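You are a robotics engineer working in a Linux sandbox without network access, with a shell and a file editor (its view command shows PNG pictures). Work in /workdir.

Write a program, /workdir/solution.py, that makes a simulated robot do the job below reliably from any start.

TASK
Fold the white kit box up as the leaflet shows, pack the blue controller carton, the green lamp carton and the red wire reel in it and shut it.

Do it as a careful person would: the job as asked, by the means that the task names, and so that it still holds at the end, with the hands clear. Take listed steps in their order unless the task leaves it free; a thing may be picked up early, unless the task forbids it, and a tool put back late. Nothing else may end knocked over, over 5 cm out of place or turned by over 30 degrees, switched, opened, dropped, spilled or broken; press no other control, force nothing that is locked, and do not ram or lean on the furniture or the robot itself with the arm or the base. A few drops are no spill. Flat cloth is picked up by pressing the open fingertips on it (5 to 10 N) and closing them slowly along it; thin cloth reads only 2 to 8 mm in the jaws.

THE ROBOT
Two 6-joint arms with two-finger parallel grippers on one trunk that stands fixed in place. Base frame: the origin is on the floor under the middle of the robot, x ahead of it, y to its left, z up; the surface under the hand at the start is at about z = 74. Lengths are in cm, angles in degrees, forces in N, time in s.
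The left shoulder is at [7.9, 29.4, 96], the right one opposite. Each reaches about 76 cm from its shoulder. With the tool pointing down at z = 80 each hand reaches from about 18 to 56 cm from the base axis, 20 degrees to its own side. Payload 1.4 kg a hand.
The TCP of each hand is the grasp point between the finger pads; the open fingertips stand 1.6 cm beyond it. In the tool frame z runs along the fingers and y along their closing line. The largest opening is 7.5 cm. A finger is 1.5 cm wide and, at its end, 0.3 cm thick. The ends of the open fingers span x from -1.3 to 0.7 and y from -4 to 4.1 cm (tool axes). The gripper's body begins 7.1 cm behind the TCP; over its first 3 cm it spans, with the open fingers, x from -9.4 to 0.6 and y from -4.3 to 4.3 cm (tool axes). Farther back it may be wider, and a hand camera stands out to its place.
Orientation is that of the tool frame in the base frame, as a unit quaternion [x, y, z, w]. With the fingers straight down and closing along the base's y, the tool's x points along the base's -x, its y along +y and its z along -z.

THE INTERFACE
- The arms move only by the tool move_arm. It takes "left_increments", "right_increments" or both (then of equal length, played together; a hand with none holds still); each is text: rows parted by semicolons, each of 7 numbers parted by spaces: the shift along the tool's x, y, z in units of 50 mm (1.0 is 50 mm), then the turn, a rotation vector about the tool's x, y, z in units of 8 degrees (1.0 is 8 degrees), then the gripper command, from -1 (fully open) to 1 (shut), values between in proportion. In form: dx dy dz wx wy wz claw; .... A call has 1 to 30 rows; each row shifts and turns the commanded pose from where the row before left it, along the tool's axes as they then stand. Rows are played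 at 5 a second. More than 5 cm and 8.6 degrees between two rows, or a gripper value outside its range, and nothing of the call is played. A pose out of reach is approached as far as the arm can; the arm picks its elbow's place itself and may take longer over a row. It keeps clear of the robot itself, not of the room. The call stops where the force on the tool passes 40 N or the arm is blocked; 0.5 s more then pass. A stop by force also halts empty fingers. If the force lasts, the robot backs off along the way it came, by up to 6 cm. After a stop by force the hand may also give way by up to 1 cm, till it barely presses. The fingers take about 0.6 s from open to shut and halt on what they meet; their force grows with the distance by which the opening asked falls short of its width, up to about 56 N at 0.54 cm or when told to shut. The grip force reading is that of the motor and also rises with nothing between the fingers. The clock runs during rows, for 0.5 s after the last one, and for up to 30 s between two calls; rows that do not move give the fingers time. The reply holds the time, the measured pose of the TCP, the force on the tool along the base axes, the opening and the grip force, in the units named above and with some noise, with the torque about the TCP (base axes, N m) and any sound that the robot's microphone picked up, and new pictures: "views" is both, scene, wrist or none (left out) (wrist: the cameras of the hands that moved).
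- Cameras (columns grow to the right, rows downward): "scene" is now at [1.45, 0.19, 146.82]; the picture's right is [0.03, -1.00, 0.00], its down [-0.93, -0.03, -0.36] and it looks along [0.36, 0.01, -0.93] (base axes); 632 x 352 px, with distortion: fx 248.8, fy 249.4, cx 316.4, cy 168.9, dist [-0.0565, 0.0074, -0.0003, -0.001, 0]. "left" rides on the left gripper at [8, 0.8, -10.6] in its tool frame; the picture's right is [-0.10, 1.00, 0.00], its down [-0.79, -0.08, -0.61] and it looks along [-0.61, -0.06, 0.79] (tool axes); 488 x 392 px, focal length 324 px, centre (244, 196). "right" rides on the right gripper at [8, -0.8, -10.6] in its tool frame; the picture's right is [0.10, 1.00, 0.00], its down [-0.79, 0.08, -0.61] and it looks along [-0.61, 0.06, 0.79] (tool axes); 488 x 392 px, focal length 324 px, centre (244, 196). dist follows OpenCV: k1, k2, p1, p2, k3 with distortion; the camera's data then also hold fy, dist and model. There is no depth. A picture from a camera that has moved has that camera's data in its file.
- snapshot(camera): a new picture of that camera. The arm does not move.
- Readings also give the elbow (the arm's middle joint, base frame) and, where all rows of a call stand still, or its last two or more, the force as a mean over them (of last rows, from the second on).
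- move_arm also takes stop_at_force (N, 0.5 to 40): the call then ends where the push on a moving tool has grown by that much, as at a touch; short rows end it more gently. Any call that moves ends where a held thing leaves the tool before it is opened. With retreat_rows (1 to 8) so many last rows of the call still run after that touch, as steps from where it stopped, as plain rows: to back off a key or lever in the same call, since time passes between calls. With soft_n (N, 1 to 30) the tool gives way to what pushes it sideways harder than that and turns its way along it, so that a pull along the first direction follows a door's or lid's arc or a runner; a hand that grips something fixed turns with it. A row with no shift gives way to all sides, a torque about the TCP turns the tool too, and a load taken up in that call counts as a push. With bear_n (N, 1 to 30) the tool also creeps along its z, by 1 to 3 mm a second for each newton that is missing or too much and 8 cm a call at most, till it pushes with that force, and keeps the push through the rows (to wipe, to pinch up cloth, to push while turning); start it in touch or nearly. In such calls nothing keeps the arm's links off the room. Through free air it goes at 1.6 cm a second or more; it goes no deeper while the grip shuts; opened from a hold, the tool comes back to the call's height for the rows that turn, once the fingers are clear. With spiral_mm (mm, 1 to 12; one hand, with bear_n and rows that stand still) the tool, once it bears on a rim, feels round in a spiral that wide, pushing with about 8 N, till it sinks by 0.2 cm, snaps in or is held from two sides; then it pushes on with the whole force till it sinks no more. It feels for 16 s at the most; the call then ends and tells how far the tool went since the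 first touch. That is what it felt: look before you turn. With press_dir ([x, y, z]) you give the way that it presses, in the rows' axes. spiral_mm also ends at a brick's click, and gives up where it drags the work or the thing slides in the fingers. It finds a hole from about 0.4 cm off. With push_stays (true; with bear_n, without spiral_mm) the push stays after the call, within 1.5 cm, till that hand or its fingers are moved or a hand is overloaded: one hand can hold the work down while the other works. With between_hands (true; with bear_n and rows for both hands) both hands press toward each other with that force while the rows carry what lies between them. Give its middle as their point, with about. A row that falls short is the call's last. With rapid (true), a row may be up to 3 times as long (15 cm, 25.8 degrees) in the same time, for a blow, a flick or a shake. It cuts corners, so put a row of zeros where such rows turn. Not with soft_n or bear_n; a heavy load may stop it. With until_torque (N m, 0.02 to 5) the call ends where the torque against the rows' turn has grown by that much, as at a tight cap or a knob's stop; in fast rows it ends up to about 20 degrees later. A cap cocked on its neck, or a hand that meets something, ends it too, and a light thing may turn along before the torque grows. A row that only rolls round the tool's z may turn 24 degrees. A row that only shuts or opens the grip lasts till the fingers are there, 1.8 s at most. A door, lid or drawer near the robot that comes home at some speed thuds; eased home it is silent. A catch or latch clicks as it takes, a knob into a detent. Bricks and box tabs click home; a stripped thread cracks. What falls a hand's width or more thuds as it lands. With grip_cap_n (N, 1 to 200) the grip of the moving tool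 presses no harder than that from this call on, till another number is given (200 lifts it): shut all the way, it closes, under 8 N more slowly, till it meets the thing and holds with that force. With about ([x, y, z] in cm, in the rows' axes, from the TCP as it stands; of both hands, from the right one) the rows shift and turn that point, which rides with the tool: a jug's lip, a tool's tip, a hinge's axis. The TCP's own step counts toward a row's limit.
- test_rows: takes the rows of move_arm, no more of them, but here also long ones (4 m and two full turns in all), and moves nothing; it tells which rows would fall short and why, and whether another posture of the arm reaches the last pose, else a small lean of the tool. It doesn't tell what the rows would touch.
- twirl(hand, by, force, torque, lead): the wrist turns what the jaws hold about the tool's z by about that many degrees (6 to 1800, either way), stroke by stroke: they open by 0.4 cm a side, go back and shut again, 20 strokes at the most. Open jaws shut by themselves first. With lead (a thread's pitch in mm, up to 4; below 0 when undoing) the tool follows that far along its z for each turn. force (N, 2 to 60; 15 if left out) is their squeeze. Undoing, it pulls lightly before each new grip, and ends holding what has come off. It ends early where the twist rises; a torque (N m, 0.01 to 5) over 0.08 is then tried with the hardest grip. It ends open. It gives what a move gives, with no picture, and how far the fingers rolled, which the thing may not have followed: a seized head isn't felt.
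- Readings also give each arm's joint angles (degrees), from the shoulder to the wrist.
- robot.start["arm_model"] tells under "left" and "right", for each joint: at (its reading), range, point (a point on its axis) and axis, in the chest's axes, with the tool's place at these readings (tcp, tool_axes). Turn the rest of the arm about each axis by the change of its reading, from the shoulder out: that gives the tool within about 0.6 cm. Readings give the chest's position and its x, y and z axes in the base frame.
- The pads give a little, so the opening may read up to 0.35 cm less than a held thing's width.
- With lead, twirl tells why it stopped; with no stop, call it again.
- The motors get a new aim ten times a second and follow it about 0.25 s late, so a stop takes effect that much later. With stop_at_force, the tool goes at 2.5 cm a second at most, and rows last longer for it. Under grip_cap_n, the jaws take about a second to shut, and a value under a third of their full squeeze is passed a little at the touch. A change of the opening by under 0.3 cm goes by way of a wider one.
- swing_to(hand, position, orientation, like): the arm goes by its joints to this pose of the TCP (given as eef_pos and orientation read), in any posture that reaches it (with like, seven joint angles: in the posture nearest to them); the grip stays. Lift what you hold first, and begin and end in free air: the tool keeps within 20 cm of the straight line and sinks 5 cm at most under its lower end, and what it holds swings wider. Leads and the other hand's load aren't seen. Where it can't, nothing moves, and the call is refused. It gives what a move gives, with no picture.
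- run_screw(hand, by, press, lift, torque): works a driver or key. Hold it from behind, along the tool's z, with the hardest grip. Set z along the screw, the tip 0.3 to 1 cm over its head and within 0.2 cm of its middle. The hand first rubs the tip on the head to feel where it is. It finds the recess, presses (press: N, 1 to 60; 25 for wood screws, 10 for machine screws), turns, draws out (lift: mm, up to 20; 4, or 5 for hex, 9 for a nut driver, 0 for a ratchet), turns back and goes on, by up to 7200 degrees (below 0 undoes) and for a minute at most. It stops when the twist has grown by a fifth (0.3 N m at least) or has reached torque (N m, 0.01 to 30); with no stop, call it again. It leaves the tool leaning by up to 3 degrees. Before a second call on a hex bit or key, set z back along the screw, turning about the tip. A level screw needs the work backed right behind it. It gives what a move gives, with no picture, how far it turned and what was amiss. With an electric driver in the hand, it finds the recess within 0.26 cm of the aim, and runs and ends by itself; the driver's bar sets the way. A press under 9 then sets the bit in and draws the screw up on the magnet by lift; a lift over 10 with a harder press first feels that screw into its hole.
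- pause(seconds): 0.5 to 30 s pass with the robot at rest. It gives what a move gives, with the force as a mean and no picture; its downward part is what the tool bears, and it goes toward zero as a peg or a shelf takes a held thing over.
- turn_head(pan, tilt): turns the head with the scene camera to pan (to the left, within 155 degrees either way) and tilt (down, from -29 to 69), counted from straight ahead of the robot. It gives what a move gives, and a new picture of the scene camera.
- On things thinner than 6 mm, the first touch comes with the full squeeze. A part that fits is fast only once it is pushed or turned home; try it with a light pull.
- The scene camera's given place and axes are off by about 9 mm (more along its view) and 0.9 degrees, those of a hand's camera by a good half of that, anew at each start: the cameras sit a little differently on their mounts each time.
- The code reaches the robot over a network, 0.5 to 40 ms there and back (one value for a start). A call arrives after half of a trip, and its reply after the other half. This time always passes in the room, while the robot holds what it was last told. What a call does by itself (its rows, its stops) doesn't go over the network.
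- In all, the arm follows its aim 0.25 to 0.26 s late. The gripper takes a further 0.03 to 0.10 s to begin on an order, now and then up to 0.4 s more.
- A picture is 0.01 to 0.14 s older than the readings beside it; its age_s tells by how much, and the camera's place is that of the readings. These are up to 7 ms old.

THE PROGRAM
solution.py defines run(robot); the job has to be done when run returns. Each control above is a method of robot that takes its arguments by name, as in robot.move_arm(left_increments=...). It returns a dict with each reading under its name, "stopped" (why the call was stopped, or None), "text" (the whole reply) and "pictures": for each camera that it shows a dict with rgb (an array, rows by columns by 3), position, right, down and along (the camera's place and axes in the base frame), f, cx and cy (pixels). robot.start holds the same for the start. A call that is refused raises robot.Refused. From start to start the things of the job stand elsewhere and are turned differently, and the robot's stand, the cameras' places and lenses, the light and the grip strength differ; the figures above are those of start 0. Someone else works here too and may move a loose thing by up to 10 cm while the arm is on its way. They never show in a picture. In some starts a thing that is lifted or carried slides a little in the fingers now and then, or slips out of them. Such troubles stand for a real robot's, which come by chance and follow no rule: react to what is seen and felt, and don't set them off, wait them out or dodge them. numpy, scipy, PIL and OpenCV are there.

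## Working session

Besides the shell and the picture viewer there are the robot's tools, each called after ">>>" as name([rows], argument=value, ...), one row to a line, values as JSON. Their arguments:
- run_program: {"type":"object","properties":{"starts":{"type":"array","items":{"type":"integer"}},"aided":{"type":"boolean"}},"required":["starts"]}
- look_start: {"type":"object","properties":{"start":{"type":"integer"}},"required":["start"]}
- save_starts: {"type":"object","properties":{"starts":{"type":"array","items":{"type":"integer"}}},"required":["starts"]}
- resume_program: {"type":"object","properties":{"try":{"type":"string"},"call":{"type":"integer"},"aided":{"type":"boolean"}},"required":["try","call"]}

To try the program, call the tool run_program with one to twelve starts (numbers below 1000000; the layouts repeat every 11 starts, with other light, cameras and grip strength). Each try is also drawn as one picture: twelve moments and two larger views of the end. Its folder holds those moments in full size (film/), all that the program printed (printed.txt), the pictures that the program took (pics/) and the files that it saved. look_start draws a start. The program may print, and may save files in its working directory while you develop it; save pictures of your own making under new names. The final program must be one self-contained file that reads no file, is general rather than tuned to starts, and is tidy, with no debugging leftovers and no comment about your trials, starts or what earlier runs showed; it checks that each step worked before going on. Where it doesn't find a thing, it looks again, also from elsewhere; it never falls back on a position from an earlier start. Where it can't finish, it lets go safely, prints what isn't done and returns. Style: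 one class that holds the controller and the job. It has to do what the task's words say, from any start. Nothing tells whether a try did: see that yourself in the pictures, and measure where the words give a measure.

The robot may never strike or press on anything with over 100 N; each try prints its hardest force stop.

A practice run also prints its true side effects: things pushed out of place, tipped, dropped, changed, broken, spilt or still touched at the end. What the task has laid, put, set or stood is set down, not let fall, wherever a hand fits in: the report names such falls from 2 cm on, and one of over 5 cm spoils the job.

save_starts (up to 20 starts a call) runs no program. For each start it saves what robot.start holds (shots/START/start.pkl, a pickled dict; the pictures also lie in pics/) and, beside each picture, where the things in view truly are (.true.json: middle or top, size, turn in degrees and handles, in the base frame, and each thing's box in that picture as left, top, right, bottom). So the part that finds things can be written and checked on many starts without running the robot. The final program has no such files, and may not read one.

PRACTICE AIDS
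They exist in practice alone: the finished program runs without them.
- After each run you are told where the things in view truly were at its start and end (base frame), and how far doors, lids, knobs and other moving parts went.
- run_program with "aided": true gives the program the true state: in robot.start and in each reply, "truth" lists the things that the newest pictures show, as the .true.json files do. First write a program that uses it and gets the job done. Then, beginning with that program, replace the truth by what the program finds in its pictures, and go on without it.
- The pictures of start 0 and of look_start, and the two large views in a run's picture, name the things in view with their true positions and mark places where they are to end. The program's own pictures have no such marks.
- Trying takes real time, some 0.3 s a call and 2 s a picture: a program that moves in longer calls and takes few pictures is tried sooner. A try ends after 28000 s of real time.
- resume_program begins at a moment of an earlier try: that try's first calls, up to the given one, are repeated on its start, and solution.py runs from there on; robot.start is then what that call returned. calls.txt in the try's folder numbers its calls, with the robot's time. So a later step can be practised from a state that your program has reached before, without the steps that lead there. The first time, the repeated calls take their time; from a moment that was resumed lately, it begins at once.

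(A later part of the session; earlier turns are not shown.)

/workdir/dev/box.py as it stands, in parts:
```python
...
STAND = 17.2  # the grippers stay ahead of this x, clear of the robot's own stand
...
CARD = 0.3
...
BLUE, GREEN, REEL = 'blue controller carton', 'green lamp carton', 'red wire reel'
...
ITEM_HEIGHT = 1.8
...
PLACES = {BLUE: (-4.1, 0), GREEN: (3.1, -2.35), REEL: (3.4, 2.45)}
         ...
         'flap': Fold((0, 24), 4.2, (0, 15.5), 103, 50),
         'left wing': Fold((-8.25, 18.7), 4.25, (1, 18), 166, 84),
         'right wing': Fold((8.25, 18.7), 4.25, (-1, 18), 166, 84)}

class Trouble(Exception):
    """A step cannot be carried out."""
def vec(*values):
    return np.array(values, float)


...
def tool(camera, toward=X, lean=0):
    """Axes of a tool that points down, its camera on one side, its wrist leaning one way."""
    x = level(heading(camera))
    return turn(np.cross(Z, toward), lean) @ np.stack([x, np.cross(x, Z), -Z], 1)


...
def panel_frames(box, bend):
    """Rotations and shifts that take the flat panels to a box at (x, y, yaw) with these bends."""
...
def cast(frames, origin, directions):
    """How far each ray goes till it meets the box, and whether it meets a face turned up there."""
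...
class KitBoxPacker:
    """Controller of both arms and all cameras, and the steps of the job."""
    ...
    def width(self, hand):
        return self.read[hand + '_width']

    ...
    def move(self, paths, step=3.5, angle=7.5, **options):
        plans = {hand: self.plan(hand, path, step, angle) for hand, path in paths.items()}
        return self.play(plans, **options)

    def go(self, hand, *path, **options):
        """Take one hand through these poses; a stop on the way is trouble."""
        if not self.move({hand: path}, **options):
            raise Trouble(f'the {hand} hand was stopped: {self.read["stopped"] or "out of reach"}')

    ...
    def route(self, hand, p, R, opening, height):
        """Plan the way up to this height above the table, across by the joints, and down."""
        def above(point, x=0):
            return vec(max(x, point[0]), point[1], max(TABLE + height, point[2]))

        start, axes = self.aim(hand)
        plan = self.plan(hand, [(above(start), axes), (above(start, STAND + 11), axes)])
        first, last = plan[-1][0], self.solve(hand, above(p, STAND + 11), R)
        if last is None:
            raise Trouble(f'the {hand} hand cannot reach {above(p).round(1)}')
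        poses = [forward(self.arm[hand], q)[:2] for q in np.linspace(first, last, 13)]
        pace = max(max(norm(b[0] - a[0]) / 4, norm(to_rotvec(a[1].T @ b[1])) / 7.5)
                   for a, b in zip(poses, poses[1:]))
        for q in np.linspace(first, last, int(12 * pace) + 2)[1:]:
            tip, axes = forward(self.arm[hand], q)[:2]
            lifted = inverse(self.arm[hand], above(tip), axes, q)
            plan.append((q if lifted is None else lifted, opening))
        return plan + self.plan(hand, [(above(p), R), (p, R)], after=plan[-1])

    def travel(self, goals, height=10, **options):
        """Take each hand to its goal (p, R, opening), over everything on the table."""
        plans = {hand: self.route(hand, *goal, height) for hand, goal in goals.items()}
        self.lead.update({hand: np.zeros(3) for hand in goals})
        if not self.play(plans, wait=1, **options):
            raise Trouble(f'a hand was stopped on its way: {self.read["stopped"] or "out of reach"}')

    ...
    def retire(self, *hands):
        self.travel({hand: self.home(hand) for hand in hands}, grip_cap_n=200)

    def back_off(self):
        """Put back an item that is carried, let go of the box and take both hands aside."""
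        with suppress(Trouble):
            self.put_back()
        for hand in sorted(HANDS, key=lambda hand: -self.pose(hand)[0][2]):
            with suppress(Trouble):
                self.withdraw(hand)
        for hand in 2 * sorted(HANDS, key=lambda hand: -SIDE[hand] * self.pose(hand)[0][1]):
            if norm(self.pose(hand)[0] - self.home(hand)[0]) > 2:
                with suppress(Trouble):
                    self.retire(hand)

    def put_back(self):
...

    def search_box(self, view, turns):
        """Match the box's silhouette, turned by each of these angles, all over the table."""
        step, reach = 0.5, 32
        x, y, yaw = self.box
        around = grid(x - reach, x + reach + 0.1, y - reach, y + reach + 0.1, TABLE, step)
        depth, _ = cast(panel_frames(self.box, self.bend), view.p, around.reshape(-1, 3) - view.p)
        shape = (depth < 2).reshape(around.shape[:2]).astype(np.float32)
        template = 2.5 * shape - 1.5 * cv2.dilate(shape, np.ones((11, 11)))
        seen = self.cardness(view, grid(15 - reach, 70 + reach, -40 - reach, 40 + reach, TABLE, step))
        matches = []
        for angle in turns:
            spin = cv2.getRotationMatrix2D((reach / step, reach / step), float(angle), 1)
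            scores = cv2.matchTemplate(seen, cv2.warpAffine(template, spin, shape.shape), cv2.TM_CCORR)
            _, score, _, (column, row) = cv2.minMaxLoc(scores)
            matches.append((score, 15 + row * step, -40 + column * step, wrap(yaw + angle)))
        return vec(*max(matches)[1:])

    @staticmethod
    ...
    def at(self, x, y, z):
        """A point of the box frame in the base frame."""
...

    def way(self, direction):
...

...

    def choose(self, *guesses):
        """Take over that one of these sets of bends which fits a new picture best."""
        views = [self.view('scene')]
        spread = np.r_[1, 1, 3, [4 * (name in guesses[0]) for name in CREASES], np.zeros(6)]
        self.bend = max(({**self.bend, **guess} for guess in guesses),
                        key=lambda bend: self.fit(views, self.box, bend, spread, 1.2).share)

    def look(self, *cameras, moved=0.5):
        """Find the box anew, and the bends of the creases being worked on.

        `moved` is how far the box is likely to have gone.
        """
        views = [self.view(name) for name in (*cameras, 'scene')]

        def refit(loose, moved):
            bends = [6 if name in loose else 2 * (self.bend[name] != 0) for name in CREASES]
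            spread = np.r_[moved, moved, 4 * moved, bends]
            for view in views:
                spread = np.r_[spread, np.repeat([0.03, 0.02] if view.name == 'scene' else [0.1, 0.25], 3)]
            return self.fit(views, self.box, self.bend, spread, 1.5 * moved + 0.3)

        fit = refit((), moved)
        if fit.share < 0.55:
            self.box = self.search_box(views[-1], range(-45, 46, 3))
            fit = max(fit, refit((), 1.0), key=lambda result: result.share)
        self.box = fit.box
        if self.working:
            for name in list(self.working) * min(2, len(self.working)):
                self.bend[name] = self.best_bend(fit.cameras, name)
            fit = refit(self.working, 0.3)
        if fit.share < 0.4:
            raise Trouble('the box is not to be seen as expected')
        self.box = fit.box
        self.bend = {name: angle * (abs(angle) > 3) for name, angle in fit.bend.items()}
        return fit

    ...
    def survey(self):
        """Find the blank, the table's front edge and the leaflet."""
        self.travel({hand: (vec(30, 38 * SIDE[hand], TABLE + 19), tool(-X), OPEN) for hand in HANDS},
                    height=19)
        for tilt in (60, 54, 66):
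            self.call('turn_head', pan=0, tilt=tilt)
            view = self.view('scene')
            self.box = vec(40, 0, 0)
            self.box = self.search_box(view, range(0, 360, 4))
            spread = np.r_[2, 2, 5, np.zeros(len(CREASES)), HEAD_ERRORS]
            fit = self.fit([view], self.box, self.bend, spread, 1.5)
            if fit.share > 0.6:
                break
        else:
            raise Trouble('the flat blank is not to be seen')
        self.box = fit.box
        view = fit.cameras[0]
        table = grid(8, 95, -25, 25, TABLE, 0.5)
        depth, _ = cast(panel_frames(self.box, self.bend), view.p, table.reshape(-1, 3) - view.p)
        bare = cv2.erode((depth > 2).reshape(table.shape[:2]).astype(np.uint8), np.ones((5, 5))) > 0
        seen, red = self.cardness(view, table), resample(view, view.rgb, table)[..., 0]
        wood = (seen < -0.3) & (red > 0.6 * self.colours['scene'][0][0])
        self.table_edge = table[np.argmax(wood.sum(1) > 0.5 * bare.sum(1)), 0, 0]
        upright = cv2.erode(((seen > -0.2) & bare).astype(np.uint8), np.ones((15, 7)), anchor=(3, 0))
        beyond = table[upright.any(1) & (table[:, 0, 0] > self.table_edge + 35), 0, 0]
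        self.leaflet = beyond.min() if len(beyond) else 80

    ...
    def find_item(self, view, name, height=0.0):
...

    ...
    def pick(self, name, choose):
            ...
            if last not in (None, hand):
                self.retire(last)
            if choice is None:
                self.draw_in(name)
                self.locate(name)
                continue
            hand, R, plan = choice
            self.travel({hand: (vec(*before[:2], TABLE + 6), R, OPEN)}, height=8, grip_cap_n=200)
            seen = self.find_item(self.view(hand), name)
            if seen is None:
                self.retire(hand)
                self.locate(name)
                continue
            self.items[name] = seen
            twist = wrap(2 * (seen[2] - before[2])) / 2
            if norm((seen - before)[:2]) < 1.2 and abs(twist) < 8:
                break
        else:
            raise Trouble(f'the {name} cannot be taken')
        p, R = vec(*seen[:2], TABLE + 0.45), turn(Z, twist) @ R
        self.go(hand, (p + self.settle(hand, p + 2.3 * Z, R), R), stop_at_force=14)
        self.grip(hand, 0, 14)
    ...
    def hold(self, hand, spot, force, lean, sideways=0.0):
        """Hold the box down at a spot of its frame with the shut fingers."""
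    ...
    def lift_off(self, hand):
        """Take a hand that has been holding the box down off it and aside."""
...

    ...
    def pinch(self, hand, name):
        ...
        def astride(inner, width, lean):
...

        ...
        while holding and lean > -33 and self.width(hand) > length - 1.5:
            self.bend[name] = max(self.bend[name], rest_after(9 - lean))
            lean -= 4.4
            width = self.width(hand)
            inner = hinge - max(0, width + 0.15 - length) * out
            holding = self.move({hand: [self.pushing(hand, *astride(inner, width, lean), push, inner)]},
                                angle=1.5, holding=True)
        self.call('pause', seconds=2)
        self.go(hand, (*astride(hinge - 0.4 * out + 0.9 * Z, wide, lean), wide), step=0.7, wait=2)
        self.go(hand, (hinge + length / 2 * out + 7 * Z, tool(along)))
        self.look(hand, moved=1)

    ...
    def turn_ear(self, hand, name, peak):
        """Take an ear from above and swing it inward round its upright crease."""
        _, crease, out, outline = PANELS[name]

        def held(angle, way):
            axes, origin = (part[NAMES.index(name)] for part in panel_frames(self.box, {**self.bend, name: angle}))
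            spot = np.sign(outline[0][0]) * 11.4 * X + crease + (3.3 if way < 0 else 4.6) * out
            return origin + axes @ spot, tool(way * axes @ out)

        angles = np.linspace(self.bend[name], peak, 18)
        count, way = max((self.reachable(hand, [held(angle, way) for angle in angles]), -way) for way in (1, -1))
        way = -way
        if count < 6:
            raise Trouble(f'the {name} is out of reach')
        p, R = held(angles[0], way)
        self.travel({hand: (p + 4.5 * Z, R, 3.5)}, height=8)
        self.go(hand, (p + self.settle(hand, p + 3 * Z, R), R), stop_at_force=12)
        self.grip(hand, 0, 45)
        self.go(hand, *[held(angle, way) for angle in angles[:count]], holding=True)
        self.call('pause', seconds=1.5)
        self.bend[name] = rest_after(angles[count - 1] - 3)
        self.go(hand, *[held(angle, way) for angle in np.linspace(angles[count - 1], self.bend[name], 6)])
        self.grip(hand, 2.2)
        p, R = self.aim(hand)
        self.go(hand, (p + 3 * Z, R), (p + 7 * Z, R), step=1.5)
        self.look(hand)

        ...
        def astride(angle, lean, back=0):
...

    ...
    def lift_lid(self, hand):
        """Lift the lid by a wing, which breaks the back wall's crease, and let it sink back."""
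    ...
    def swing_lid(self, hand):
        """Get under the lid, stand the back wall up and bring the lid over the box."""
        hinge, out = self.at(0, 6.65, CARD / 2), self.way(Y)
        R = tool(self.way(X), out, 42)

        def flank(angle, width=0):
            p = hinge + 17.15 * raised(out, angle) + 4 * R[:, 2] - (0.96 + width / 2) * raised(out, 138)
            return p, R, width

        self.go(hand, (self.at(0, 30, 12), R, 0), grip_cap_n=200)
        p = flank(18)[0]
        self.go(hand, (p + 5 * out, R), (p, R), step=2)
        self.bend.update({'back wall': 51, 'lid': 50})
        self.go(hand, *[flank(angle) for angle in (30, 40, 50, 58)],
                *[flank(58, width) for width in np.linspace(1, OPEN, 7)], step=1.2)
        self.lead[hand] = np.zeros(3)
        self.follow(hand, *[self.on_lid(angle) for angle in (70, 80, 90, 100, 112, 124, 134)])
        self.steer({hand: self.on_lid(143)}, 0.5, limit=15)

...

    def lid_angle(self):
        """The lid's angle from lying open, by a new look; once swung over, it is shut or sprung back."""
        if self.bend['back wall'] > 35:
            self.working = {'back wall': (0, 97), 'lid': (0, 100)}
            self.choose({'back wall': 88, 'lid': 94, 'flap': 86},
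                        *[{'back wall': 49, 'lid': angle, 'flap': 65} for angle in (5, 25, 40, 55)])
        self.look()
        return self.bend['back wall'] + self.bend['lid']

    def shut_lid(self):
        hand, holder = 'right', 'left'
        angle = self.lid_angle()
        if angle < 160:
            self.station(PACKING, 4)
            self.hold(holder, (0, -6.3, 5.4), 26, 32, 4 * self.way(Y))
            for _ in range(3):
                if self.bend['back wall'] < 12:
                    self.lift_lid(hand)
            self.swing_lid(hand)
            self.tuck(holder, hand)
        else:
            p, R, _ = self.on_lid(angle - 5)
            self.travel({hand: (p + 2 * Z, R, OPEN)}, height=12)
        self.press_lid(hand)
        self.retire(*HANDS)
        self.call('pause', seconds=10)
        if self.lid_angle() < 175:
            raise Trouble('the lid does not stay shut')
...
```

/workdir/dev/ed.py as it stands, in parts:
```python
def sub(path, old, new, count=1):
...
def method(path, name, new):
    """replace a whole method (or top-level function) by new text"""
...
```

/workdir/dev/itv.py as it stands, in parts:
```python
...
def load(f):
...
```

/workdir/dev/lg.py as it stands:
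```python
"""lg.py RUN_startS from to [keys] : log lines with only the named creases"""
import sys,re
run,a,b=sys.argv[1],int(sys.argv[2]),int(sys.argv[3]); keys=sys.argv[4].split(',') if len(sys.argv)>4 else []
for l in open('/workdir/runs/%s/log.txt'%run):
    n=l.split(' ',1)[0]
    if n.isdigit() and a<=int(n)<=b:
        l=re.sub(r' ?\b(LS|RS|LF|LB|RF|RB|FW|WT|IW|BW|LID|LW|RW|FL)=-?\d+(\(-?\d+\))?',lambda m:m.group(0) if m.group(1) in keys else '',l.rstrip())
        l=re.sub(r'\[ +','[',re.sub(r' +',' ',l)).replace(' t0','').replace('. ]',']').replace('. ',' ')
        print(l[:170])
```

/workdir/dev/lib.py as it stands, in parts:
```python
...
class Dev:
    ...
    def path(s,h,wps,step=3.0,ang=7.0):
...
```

```bash
cd /workdir; L(){ python3 dev/lg.py $1 $2 $3 $4 | grep -v hardest | cut -c1-${5:-125}; }; echo 22 slips; L 074_start22 812 850 FL | grep -E "item|!|TROUBLE|pack/travel|grip"; echo 16 reel; L 074_start16 52 72 FL| grep -E "item|!|TROUBLE|grip|release"; echo 23 blue; L 074_start23 50 64 FL | grep -E "item|!|TROUBLE|grip|pick"; echo 16 pinch;  L 074_start16 425 436 IW; echo wings; for d in runs/07[34]*; do echo $(basename $d) $(awk '/MARK 7/{f=1} /MARK 9/{f=0} f&&/ look /{for(i=1;i<=NF;i++) if($i~/^[LR]W=/) {k=substr($i,1,2); if(v[k]!=$i) printf "%s ",$i; v[k]=$i}}' $d/log.txt); done
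```

```text
22 slips
812 item blue s [32.7 37.9 0.1] err [0.1 -0.5 0.1]
812 item gree s [41.5 -37.7 1.8] err [-0.2 -0.8 1.8]
812 item red s [32.6 -37.6 0] err [-0.4 -0.6 0]
815 item blue l [32.9 38.1 -1.2] err [0.3 -0.3 -1.2]
819 pick/grip l[2.6 -36.4 0.4] F[1 0 3] w5.1 FL=59 B35.9,2.6,-180
820 ! stopped in row 12 (left hand): the held thing left the tool; the commanded pose is now the measured one
820 pack/travel l[-7 -18.2 7.3] F[-3 1 0] w3.4 FL=59 B35.9,2.6,-180
820 TROUBLE a hand was stopped on its way: stopped in row 12 (left hand): the held thing left the tool; the commanded pose is
825 item blue s [38.1 32.7 162.2] err [0 -0.6 1.2]
825 item gree s [41.5 -37.8 2.4] err [-0.2 -0.9 2.4]
825 item red s [32.6 -37.6 0] err [-0.4 -0.6 0]
828 item blue l [38.2 32.7 -19.5] err [0.1 -0.6 -0.5]
832 pick/grip l[-2.8 -30.7 0.4] F[1 -1 2] w5.1 FL=59 B35.9,2.6,-180
833 ! stopped in row 12 (left hand): the held thing left the tool; the commanded pose is now the measured one
833 pack/travel l[-7.3 -10 7.2] F[-3 -1 -1] w3.4 FL=59 B35.9,2.6,-180
833 TROUBLE a hand was stopped on its way: stopped in row 12 (left hand): the held thing left the tool; the commanded pose is
838 item blue s [43.4 21.2 134.9] err [0 -0.7 0.9]
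838 item gree s [41.5 -37.7 1.9] err [-0.2 -0.8 1.9]
838 item red s [32.6 -37.6 0] err [-0.4 -0.6 0]
841 item blue l [43.4 21.4 133.9] err [-0 -0.5 -0.1]
845 pick/grip l[-8.1 -19.2 0.4] F[0 0 4] w5.1 FL=59 B35.9,2.6,-180
846 pack/travel l[-4.7 0.7 7.1] F[5 -3 0] w5.1 FL=59 B35.9,2.6,-180
16 reel
54 item red r [46 -22 0.] err [-0.1 0.6 0]
58 pick/grip r[25.4 14.2 0.4] F[0 0 3] w4.7 B43.0,6.1,-113
60 park/release r[46.8 4.3 0.8] F[0 0 1] w4.7 B43.0,6.1,-113
61 release/grip r[46.8 4.4 0.6] F[-1 0 1] w5.6 B43.0,6.1,-113
62 park/release r[46.6 4.7 7.7] F[-1 0 -1] w5.6 B43.0,6.1,-113
64 item red r None
65 TROUBLE the red wire reel has not arrived at the side ['clear_table', 'park']
66 item blue s [36.9 40.1 75.3] err [-0.5 1.2 4.3]
66 item gree s [31.6 -9.7 168.7] err [-0.1 0.6 0.7]
66 item red s [28.9 -37.5 0] err [-0.1 0.9 0]
69 item gree r [31.4 -9.7 168.6] err [-0.3 0.6 0.6]
23 blue
51 item blue s [40.2 30.7 49.6] err [-0.7 0.4 -1.4]
51 item gree s [26.7 -28 -24.4] err [-1.2 0.6 2.6]
51 item red s [36.6 -24.8 0] err [-1.3 0.4 0]
52 pick/travel l[-22.1 -1.9 6.2] F[0 -1 2] w7.5 B33.1,9.7,-116
54 item blue l [40.2 30.7 51.1] err [-0.7 0.4 0.1]
55 pick/settle l[-22 -2 2.8] F[1 0 1] w7.5 B33.1,9.7,-116
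56 pick/settle l[-22.1 -1.8 2.7] F[2 -2 2] w7.5 B33.1,9.7,-116
57 park/pick l[-22.2 -1.7 0.6] F[-1 -1 2] w7.5 B33.1,9.7,-116
58 pick/grip l[-22.1 -1.7 0.4] F[1 1 0] w0.0 B33.1,9.7,-116
58 TROUBLE the blue controller carton is not between the fingers ['clear_table', 'park', 'pick']
62 item blue s [49.5 27.5 43] err [-0.7 0.5 2]
62 item gree s [26.7 -28 155.5] err [-1.2 0.6 2.5]
62 item red s [36.6 -24.8 0] err [-1.3 0.4 0]
63 pick/travel r[36.7 12 6.1] F[0 0 0] w7.5 B33.1,9.7,-116
16 pinch
425 fold_front/pinch l[2.9 -14.6 1.6] F[4 -3 24] w4.4 IW=30 B37.5,1.7,-178
426 fold_front/pinch l[2.9 -14.6 2] F[6 -2 28] w3.8 IW=34 B37.6,1.7,-178
427 fold_front/pinch l[2.9 -14.5 2] F[5 -1 27] w3.8 IW=37 B37.6,1.7,-178
428 ! stopped in row 2 (left hand): the force on the tool passed its limit at 40 N (the readings are from after the stop); th
428 fold_front/pinch l[2.9 -14.9 2.2] F[1 -3 3] w5.6 IW=11 B38.6,1.5,-178
428 TROUBLE the left hand was stopped: stopped in row 2 (left hand): the force on the tool passed its limit at 40 N (the read
428 <lambda> l[2.9 -14.9 2.2] F[1 -3 3] w5.6 IW=11 B38.6,1.5,-178
429 back_off/withdraw l[2.9 -14.8 2.3] F[-4 2 3] w5.6 IW=11 B38.6,1.5,-178
430 back_off/withdraw l[2.4 -9.4 7.7] F[3 -4 0] w5.6 IW=12 B38.7,0.8,-179
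431 look 0.85 box [38.2 1.5 -178.2] err [-0.5 0.7 0.8] IW=15(12)
431 TROUBLE the left hand cannot reach [33.8 12.4 84] ['fold_front', 'retire', 'travel', 'route', 'plan']
431 <lambda> IW=12 B38.7,0.8,-179
432 back_off/withdraw l[3.5 -10.4 7.4] F[-2 3 -1] w5.6 IW=12 B38.7,0.8,-179
433 look 0.85 box [38.2 1.5 -178.3] err [-0.5 0.7 0.7] IW=15(12)
433 TROUBLE the left hand cannot reach [34.3 12 84] ['fold_front', 'retire', 'travel', 'route', 'plan']
433 <lambda> IW=12 B38.7,0.8,-179
434 back_off/withdraw l[3.6 -10.4 7] F[-3 3 -1] w5.6 IW=12 B38.7,0.8,-179
435 retire/travel IW=12 B38.7,0.8,-179
436 look 0.87 box [38.2 1.6 -178.3] err [-0.5 0.8 0.7] IW=15(12)
wings
073_start15 RW=8 RW=8(6) RW=17(21) RW=19(21) RW=93 RW=94 RW=95(92) LW=7 RW=96(92) LW=17(22) RW=95(92) LW=18(22) RW=96(92) LW=91
073_start16 RW=18 RW=19 RW=92 RW=93 RW=94(92) RW=96(92) LW=17 RW=94 LW=18 RW=96(92) LW=95
073_start21
073_start24
073_start28 RW=16 RW=18 RW=91 RW=92 RW=93 RW=95(92) LW=13(10) RW=94 LW=12 RW=95(92) LW=17 RW=94(92) LW=18 RW=96(92) LW=92
073_start30 RW=17 RW=18 RW=92 RW=93 RW=94 LW=9(6) RW=95(92) LW=9 LW=17(22) RW=94 RW=94(92) LW=95
074_start16 RW=17 RW=18 RW=98 RW=99 RW=98 RW=99 LW=17 RW=98 LW=18 RW=99 LW=98
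074_start21 RW=17 RW=18 RW=89 RW=90 RW=91 LW=17 LW=18 RW=92(89) LW=95
074_start22 RW=16 RW=18 RW=89 RW=90 RW=91 LW=17 RW=89 LW=18 RW=90 LW=93
074_start23 RW=8 RW=14(18) RW=17 RW=93 RW=95 RW=95(92) RW=96(92) LW=17 RW=94 LW=18 RW=95(92) LW=87
074_start24 RW=15 RW=89 RW=90 RW=91 LW=17 RW=90 RW=91 LW=91
074_start25 RW=17 RW=18 RW=92 RW=94 RW=95 LW=5 RW=96(93) LW=18 RW=95 LW=19 RW=96(93) LW=95
```

```bash
cd /workdir; L(){ python3 dev/lg.py $1 $2 $3 $4 | grep -v hardest | cut -c1-${5:-125}; }; L 074_start22 392 470 LB,RB | grep -E "look|TROUBLE|grip|fold_ears/turn" | head -24; echo; L 074_start24 418 490 LB,RB | grep -E "look|TROUBLE"; for d in runs/07[1-4]*; do echo $(basename $d) $(awk '/MARK 12/{f=1} f&&/ look /{l=$0} END{print l}' $d/log.txt | sed -E 's/box.*err \[[^]]*\]//; s/ (FW|WT|IW|LS|RS|LF|RF|LB|RB)=[0-9()]*//g'); done | grep look
```

```text
395 fold_ears/turn_ear r[-11 10.2 3.4] F[0 0 1] w3.5 LB=-31 RB=-14 B37.7,3.3,-178
396 turn_ear/grip r[-11.1 10.2 3.2] F[4 3 0] w0.2 LB=-35 RB=-14 B37.6,3.3,-178
397 fold_ears/turn_ear r[-5.1 3.5 3] F[-4 1 8] w0.2 LB=129 RB=-14 B37.6,3.2,-178
398 fold_ears/turn_ear r[-6.8 2.3 3] F[3 4 3] w0.2 LB=157 RB=-14 B37.6,3.2,-178
399 fold_ears/turn_ear l[0.2 -11.1 -0.1] F[-2 -5 22] w0.0 r[-6.8 2.3 3] F[1 2 5] w0.2 LB=157 RB=-14 B37.6,3.2,-178
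400 fold_ears/turn_ear r[-4.1 6.1 3] F[-3 -1 8] w0.2 LB=93 RB=-14 B37.6,3.2,-178
401 turn_ear/grip r[-4.2 6.2 3.1] F[0 0 0] w2.2 LB=87 RB=-14 B37.6,3.2,-178
402 fold_ears/turn_ear r[-4 6.1 9] F[0 0 -1] w2.2 LB=87 RB=-14 B37.6,3.2,-178
405 look r 0.79 box [37.4 2.6 -178.3] err [-0.2 -0.6 -0.3] RB=-15 LB=-0(87)
409 fold_ears/turn_ear r[-8.5 11.1 3.1] F[0 -1 1] w3.5 LB=87 RB=-14 B37.6,3.2,-178
410 turn_ear/grip r[-8.4 11.1 2.8] F[0 0 0] w0.0 LB=87 RB=-14 B37.6,3.2,-178
411 fold_ears/turn_ear r[-5 3.2 2.7] F[3 2 2] w0.0 LB=141 RB=-14 B37.6,3.2,-178
412 fold_ears/turn_ear r[-6.8 2.1 3] F[2 1 1] w0.0 LB=154 RB=-14 B37.6,3.2,-178
413 fold_ears/turn_ear l[0.2 -11.1 -0] F[0 -5 21] w0.0 r[-6.7 2 3] F[1 0 1] w0.0 LB=155 RB=-14 B37.6,3.2,-178
414 fold_ears/turn_ear r[-3.6 6.2 2.4] F[-3 -2 0] w0.0 LB=110 RB=-14 B37.6,3.2,-178
415 turn_ear/grip r[-3.6 6.3 2.4] F[-3 -2 -2] w2.2 LB=130 RB=-14 B37.6,3.2,-178
416 fold_ears/turn_ear r[-3.8 6 9.2] F[-2 -1 -1] w2.2 LB=90 RB=-14 B37.6,3.2,-178
419 look r 0.66 box [37.4 2.6 -178.2] err [-0.2 -0.6 -0.2] RB=-13 LB=-0(90)
423 fold_ears/turn_ear r[-8.4 10.9 2.8] F[2 0 1] w3.5 LB=90 RB=-14 B37.6,3.2,-178
424 turn_ear/grip r[-8.5 10.9 2.7] F[-1 -1 0] w0.0 LB=90 RB=-14 B37.6,3.2,-178
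425 fold_ears/turn_ear r[-5 2.9 2.7] F[4 3 -1] w0.0 LB=134 RB=-14 B37.6,3.2,-178
426 fold_ears/turn_ear r[-6.6 1.9 2.9] F[4 4 1] w0.0 LB=153 RB=-14 B37.6,3.2,-178
427 fold_ears/turn_ear l[0.2 -11.2 -0] F[0 -4 20] w0.0 r[-6.7 1.8 2.9] F[-1 -1 0] w0.0 LB=154 RB=-14 B37.6,3.2,-178
428 fold_ears/turn_ear r[-3.5 6 2.5] F[-3 -3 -1] w0.0 LB=113 RB=-14 B37.6,3.2,-178

431 look r 0.80 box [36.7 2.7 -178.6] err [0.3 -0.6 -0.6] RB=-26 LB=-51(88)
445 look r 0.66 box [36.7 2.7 -178.6] err [0.3 -0.6 -0.6] RB=-26 LB=-51(89)
459 look r 0.71 box [36.7 2.6 -178.7] err [0.3 -0.6 -0.7] RB=-26 LB=-51(89)
473 look r 0.68 box [36.7 2.6 -178.5] err [0.3 -0.6 -0.5] RB=-26 LB=-48(89)
473 TROUBLE the left back ear does not stay in ['fold_ears']
480 look 0.84 box [36.7 2.6 -178.5] err [0.3 -0.6 -0.5] RB=-26 LB=99(89)
484 look l 0.75 box [36.7 2.6 -178.6] err [0.3 -0.6 -0.6] RB=-26 LB=97(89)
071_start1 934 look 0.76 BW=86 LID=95 FL=86 RW=91 LW=98(92)
071_start10 911 look 0.94 BW=86 LID=95 FL=86 RW=91 LW=100(93)
071_start7 936 look 0.78 BW=87 LID=93 FL=86 RW=91 LW=101(95)
071_start9 932 look 0.85 BW=87 LID=94 FL=86 RW=91 LW=101(94)
072_start19 924 look 0.79 BW=87 LID=94 FL=86 RW=91 LW=96(90)
072_start3 903 look 0.75 BW=87 LID=94 FL=86 RW=91 LW=99(93)
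073_start15 990 look 0.80 BW=86 LID=94 FL=86 RW=91 LW=96(90)
073_start28 969 look 0.91 BW=87 LID=94 FL=86 RW=91 LW=97(91)
073_start30 1015 look 0.80 BW=88 LID=94 FL=86 RW=90 LW=99(93)
074_start16 864 look 0.71 BW=87 LID=93 FL=86 RW=98(90) LW=103(97)
074_start21 969 look 0.76 BW=87 LID=94 FL=86 RW=90 LW=100(92)
074_start22 970 look 0.57 BW=97(0) LID=85(-0) FL=86(71) RW=91 LW=99(92)
074_start23 1008 look 0.71 BW=97(48) LID=83(22) FL=86(58) RW=92 LW=92(87)
074_start24 1003 look 0.77 BW=87 LID=94 FL=86 RW=90 LW=96(89)
074_start25 939 look 0.78 BW=87 LID=94 FL=86 RW=91 LW=99(94)
```

```bash
cd /workdir; cat dev/ov.py | head -30; sed -n '/^def visible_edges/,/^def rest_after/p' src/a_head.py | head -75; python3 dev/ov.py 074_start22 404,405 true; cp tmp/a.png tmp/b.png; python3 dev/ov.py 074_start24 430,431 true; python3 -c "
import cv2,numpy as np
a=cv2.imread('tmp/b.png');b=cv2.imread('tmp/a.png');print(a.shape); cv2.imwrite('tmp/a.png',np.vstack([a,b]))"
```

```text
"""overlay: ov.py run n[,n] [est|true]"""
import sys,glob; sys.path.insert(0,'/workdir/dev')
from harness import *
def load(run,n):
    d=pickle.load(open(glob.glob('/workdir/runs/%s*/v%04d.pkl'%(run,n))[0],'rb')); v=SimpleNamespace(**d); v.rgb=v.rgb.astype(np.float32)
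    KitBoxPacker.colour(v,*v.colours); v.true={k:v.T[k]['now'] if k in v.T else 0 for k in CREASES}; return v
def overlay(v,box,bend,scale=2,size=(480,400),edges=True):
    fr=panel_frames(box,bend); im=(255*(np.clip(v.rgb,0,255)/255)**0.8).astype(np.uint8); im[v.mask>0]=im[v.mask>0]*0.7+[0,0,60]
    if v.name=='scene': scale*=2.2
    c=project(v,fr[1][0]+fr[0][0]@vec(0,4,2))*scale if v.name=='scene' else vec(244,196)*scale
    im=cv2.resize(im,None,fx=scale,fy=scale,interpolation=cv2.INTER_CUBIC)
    if edges:
        w,px,nm,kd=visible_edges(fr,v,np.arange(len(EDGE_POINT))); sh,cl=find_edges(v,px,nm,kd,2)
        for p,s_,k in zip(px,sh,cl): cv2.circle(im,tuple(((p+0.5)*scale).astype(int)),1,(0,200,0) if k>0.25 and abs(s_)<1.5 else (255,0,0),-1)
    return cv2.getRectSubPix(im,size,tuple(map(float,c)))
if __name__=='__main__':
    ims=[]
    for n in sys.argv[2].split(','):
        v=load(sys.argv[1],int(n)); mode=sys.argv[3] if len(sys.argv)>3 else 'true'
        ims.append(overlay(v,v.box,v.true if mode=='true' else v.bend,1.25,(610,490),mode!='none'))
    ims+=[0*ims[0]]*(len(ims)%2)
    cv2.imwrite('/workdir/tmp/a.png',np.vstack([np.hstack(ims[i:i+2]) for i in range(0,len(ims),2)])[...,::-1])
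def visible_edges(frames, view, which):
    """Those of the edge points that the view should show, with their pixels and outward normals.

    An edge is of kind 0 where a bright face ends, of kind 1 where a steep one stands out on the table.
    """
    points = edge_points(frames, which)
    pixels, depth = project(view, points), (points - view.p) @ view.R[:, 2]
    keep = (depth > 3) & (pixels > 4).all(1) & (pixels < vec(*view.mask.shape[::-1]) - 5).all(1)
    keep[keep] = view.mask[pixels[keep, 1].astype(int), pixels[keep, 0].astype(int)] == 0
    which, pixels, depth, high = which[keep], pixels[keep], depth[keep], points[keep, 2] > TABLE + 1
    if not len(which):
        return which, pixels, pixels, which
    way = project(view, edge_points(frames, which, 0.05)) - pixels
    normals = way[:, ::-1] * [1, -1] / (np.linalg.norm(way, axis=1, keepdims=True) + 1e-9)
    probes = pixels + vec(0.2, 1.3, -0.2, -1.3)[:, None, None] * normals
    far, lit = (part.reshape(4, -1) for part in cast(frames, view.p, rays(view, probes)))
    kind = (high & ~lit.any(0)).astype(int)
    inside = np.where(kind, far < 1e3, lit)
    keep = (inside[0] == inside[1]) & (inside[2] == inside[3]) & (inside[0] != inside[2])
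    keep &= abs(np.minimum(far[0], far[2]) - depth) < 0.4
    normals[inside[0]] *= -1
    return which[keep], pixels[keep], normals[keep], kind[keep]


def find_edges(view, pixels, normals, kind, reach):
    """How far along each normal the edge really lies, in pixels, and how clear it is (0 to 1)."""
    steps = np.arange(-np.ceil(reach) - 2, np.ceil(reach) + 2.1, 0.5)
    line = pixels[:, None] + steps[:, None] * normals[:, None]
    aside = 1.5 * normals[:, None, ::-1] * [1, -1]
    layer = np.broadcast_to(kind, (len(steps), len(kind)))
    profile = np.mean([map_coordinates(view.card, (layer, *(line + k * aside).T[::-1]), order=1,
                                       mode='nearest').T for k in (-1, 0, 1)], 0)
    inside, outside, drop = profile[:, :-8], profile[:, 8:], profile[:, 2:-6] - profile[:, 6:-2]
    steps, line, rows = steps[4:-4], line[:, 4:-4], np.arange(len(pixels))
    contrast = np.clip((inside - outside) / (abs(inside) + abs(outside) + 8), 0, 1)
    score = contrast ** 2 * np.sqrt(np.maximum(drop, 0)) * np.exp(-0.5 * (steps / reach) ** 2)
    score *= map_coordinates(view.mask, line.T[::-1], order=0, cval=1).T == 0
    best = np.clip(score.argmax(1), 1, len(steps) - 2)
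    for _ in range(3):
        climb = np.argmax([drop[rows, best + k] + 1e-6 * (k == 0) for k in (-1, 0, 1)], 0) - 1
        best = np.clip(best + climb, 1, len(steps) - 2)
    a, b, c = (drop[rows, best + k] for k in (-1, 0, 1))
    shift = steps[best] + 0.25 * np.clip((c - a) / np.maximum(2 * b - a - c, 1e-3), -1, 1)
    return shift, np.where(score.max(1) > 0.3, contrast[rows, best], 0)


(490, 1220, 3)
```

View /workdir/tmp/a.png

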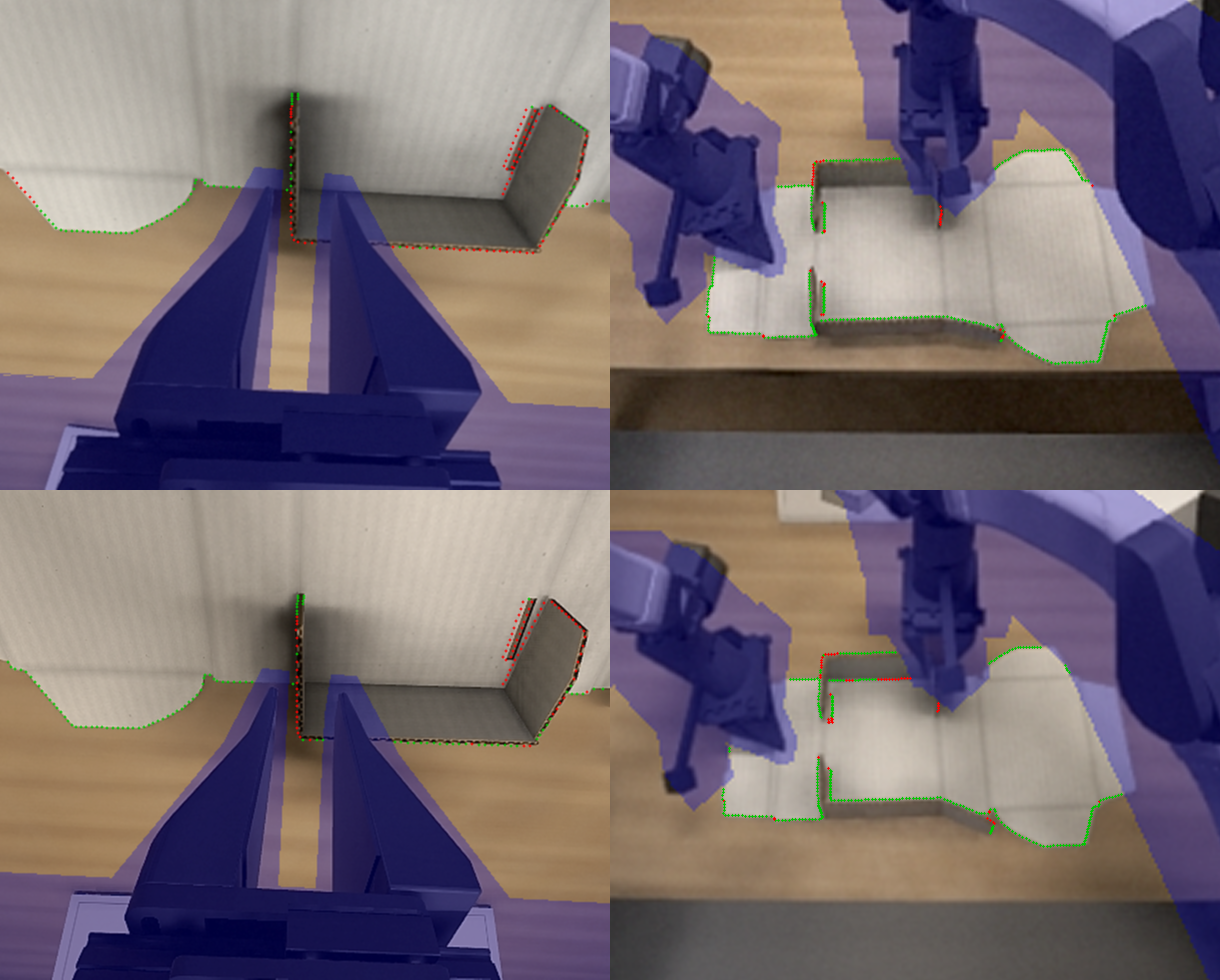

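```bash
cd /workdir; cat > /tmp/e4.py <<'E'
import sys; sys.path.insert(0,'/workdir/dev')
from ed import *
# ears: look from aside
sub('src/e_fold.py',"self.go(hand, (p + 3 * Z, R), (p + 7 * Z, R), step=1.5)","self.go(hand, (p + 3 * Z, R), (p + 6 * Z, R), (p + 7 * Z + 7 * self.way(out), R), step=1.5)")
# wings
sub('src/a_head.py',"(1, 18), 166, 84)","(1, 18), 170, 89)")
sub('src/a_head.py',"(-1, 18), 166, 84)","(-1, 18), 170, 89)")
# pinch release
sub('src/e_fold.py',"""        self.go(hand, (*astride(hinge - 0.4 * out + 0.9 * Z, wide, lean), wide), step=0.7, wait=2)
""","""        width = min(wide, self.width(hand) + 0.9)
        self.move({hand: [(*astride(hinge + 0.6 * Z, width, lean), width),
                          (*astride(hinge - 0.4 * out + 0.9 * Z, wide, lean), wide)]}, step=0.5, wait=2)
""")
sub('src/b_motion.py',"""        plan = self.plan(hand, [(above(start), axes), (above(start, STAND + 11), axes)])
""","""        try:
            plan = self.plan(hand, [(above(start), axes), (above(start, STAND + 11), axes)])
        except Trouble:
            plan = self.plan(hand, [(above(start, STAND + 11), tool(axes[:, 0]))])
""")
sub('src/b_motion.py',"tries=5","tries=7")
# lid
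method('src/c_vision.py','choose','''
    def choose(self, *guesses):
        """Take over that one of these sets of bends whose silhouette fits a new picture best."""
        view = self.view('scene')
        bends = [{**self.bend, **guess} for guess in guesses]
        self.bend = max(bends, key=lambda bend: self.search_box(view, range(-12, 13, 3), bend)[0])
''')
sub('src/c_vision.py','''    def search_box(self, view, turns):
        """Match the box's silhouette, turned by each of these angles, all over the table."""''','''    def search_box(self, view, turns, bend):
        """Score and pose of the best match of the box's silhouette, turned by any of these angles."""''')
sub('src/c_vision.py',"depth, _ = cast(panel_frames(self.box, self.bend), view.p, around.reshape","depth, _ = cast(panel_frames(self.box, bend), view.p, around.reshape")
sub('src/c_vision.py',"        return vec(*max(matches)[1:])\n","        return max(matches)[0], vec(*max(matches)[1:])\n")
sub('src/c_vision.py',"self.box = self.search_box(views[-1], range(-45, 46, 3))","_, self.box = self.search_box(views[-1], range(-45, 46, 3), self.bend)")
sub('src/c_vision.py',"self.box = self.search_box(view, range(0, 360, 4))","_, self.box = self.search_box(view, range(0, 360, 4), self.bend)")
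method('src/h_lid.py','lid_angle','''
    def lid_angle(self):
        """The lid's angle from lying open, by a new look; once swung over, it is shut or sprung back."""
        if self.bend['back wall'] > 35:
            self.working = {'back wall': (0, 97), 'lid': (0, 100)}
            self.choose({'back wall': 88, 'lid': 94, 'flap': 86},
                        *[{'back wall': wall, 'lid': lid, 'flap': 62} for wall, lid in
                          ((0, 0), (15, 0), (30, 0), (49, 5), (49, 22), (49, 38), (49, 55), (70, 60), (88, 75))])
        self.look()
        return self.bend['back wall'] + self.bend['lid']
''')
sub('src/h_lid.py','''            self.hold(holder, (0, -6.3, 5.4), 26, 32, 4 * self.way(Y))
            for _ in range(3):
                if self.bend['back wall'] < 12:
                    self.lift_lid(hand)
            self.swing_lid(hand)
''','''            if self.bend['back wall'] < 12:
                self.hold(holder, (PLACES[BLUE][0] + 0.8, 2, CARD + ITEM_HEIGHT), 18, 25)
                self.lift_lid(hand)
                self.lift_off(holder)
            if self.bend['back wall'] < 10:
                raise Trouble('the lid has not come up')
            self.hold(holder, (0, -6.3, 5.4), 26, 32, 4 * self.way(Y))
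            self.swing_lid(hand)
''')
sub('src/h_lid.py',"""        self.go(hand, (self.at(0, 30, 12), R, 0), grip_cap_n=200)
""","""        self.travel({hand: (self.at(0, 30, 12), R, 0)}, height=16, grip_cap_n=200)
""")
sub('src/d_items.py','''        seen = self.find_item(self.view(hand), name)
        self.retire(hand)
        if seen is None or abs(seen[1]) < 34:
            raise Trouble(f'the {name} has not arrived at the side')
        self.items[name] = seen
''','''        self.retire(hand)
''')
E
python3 /tmp/e4.py; python3 dev/build.py; cat > /tmp/c.py <<'E'
import sys,glob,pickle,re; sys.path.insert(0,'/workdir/dev')
from box import *
from itv import load
G=[{'back wall': 88, 'lid': 94, 'flap': 86}]+[{'back wall': wall, 'lid': lid, 'flap': 62} for wall, lid in ((0, 0), (15, 0), (30, 0), (49, 5), (49, 22), (49, 38), (49, 55), (70, 60), (88, 75))]
for r,n in (('074_start22',969),('074_start23',976),('074_start23',1007),('074_start23',1013),('074_start16',863),('074_start21',968),('074_start24',1002),('074_start25',938),('073_start15',989),('073_start28',968),('073_start30',1014),('072_start3',902)):
    s=KitBoxPacker.__new__(KitBoxPacker); s.__dict__.update(pickle.load(open(sorted(glob.glob(f'runs/{r}/ck*.pkl'))[-1],'rb')))
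    v=load(f'runs/{r}/v{n:04d}.pkl'); s.box=v.box
    sc=[round(s.search_box(v,range(-12,13,3),{**s.bend,**g})[0]) for g in G]
    print(r,n,v.name,round(v.T['back wall']['now']),round(v.T['lid']['now']),list(G[np.argmax(sc)].values())[:2],sc)
E
python3 /tmp/c.py; grep -h -A1 "lift_lid " runs/07[1-4]*/log.txt | grep " look r" | grep -oE "BW=[0-9()-]*" | tr '\n' ' '
```

```text
074_start22 969 scene 0 0 [15, 0] [1365, 3368, 3418, 3098, 2362, 2013, 1809, 1661, 1413, 1384]
074_start23 976 scene 47 20 [49, 5] [1196, 2014, 2162, 2440, 2812, 2658, 1858, 1619, 1370, 1360]
074_start23 1007 scene 48 22 [49, 22] [1205, 1964, 2133, 2397, 2722, 2728, 1905, 1624, 1373, 1357]
074_start23 1013 scene 50 38 [49, 38] [1081, 1296, 1347, 1545, 1841, 2045, 2226, 2038, 1305, 1190]
074_start16 863 scene 88 93 [88, 75] [1861, 1285, 1239, 1292, 1502, 1658, 1813, 1834, 1811, 1894]
074_start21 968 scene 88 95 [49, 55] [1878, 1240, 1228, 1270, 1472, 1641, 1817, 1896, 1883, 1888]
074_start24 1002 scene 88 94 [88, 75] [1979, 1236, 1198, 1274, 1481, 1656, 1837, 1914, 1959, 2019]
074_start25 938 scene 88 94 [49, 55] [1728, 1184, 1159, 1211, 1391, 1570, 1734, 1812, 1806, 1810]
073_start15 989 scene 88 94 [88, 75] [1748, 1103, 1131, 1181, 1405, 1583, 1755, 1777, 1789, 1803]
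073_start28 968 scene 88 93 [88, 75] [1825, 1209, 1200, 1258, 1447, 1614, 1806, 1838, 1864, 1874]
073_start30 1014 scene 88 94 [88, 75] [1887, 1306, 1251, 1322, 1534, 1720, 1867, 1907, 1908, 1920]
072_start3 902 scene 88 94 [88, 75] [1907, 1226, 1176, 1238, 1421, 1588, 1755, 1827, 1888, 1934]
BW=6 BW=9 BW=8 BW=13(0) BW=12 BW=16 BW=7 BW=9 BW=11 BW=14 BW=9 BW=13 BW=9 BW=12 BW=15(0) BW=11(-0) BW=8 BW=6 BW=14 BW=12(0) BW=14(-0) BW=10 BW=13 BW=14 BW=14 
```

```bash
cd /workdir; for d in runs/07[0-4]*; do grep -A1 "lift_lid " $d/log.txt | grep -E " look r|shut_lid/lift_lid r.*w0" | sed -E 's/box.*err (\[[^]]*\])/\1/; s/ (FW|WT|IW|LS|RS|LF|RF|LB|RB|LW|RW|FL)=[0-9()-]*//g; s/shut_lid.lift_lid r.*w0.[0-9]//; s/B[0-9.]*,[0-9.,-]*//' | awk '/look/{print $3,$NF; next} {if(!(i++%2)) printf "%s | ", $0}' | tr '\n' ';' | sed "s/^/$(basename $d) /" ; echo; done | grep BW; n=$(grep "MARK 12" runs/073_start30/log.txt | cut -d' ' -f1); python3 dev/ov.py 074_start22 933,934 true
```

```text
070_start0 867  LID=-2  t6 | r BW=14;
071_start1 862  BW=32  t10 | r BW=6;875  BW=36 LID=-2  t9 | r BW=9;888  BW=34 LID=-2  t10 | r BW=8;
071_start10 866  LID=-3  t6 | r BW=13(0);
071_start7 878  BW=42 LID=-2  t8 | r BW=12;891  BW=47 LID=-2  t5 | r BW=16;
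071_start9 861  BW=32 LID=2  t12 | r BW=7;874  BW=33 LID=2  t10 | r BW=9;887  BW=37  t8 | r BW=11;
072_start19 880  BW=44  t7 | r BW=14;
072_start3 846  BW=37  t9 | r BW=9;859  BW=43 LID=-3  t7 | r BW=13;
073_start15 933  BW=38  t8 | r BW=9;945  BW=41 LID=-3  t8 | r BW=12;
073_start28 925  LID=-2  t5 | r BW=15(0);
073_start30 944  BW=14 LID=-4  t19 | r BW=11(-0);957  BW=26 LID=9  t6 | r BW=8;970  BW=30 LID=-2  t11 | r BW=6;
074_start16 820  BW=47 LID=-3  t6 | r BW=14;
074_start21 925   t8 | r BW=12(0);
074_start22 927  LID=-13  t29 | r BW=14(-0);
074_start23 937  BW=41 LID=-2  t9 | r BW=10;950  BW=43 LID=-5  t8 | r BW=13;
074_start24 959  BW=44  t6 | r BW=14;
074_start25 895  BW=46 LID=-2  t7 | r BW=14;
```

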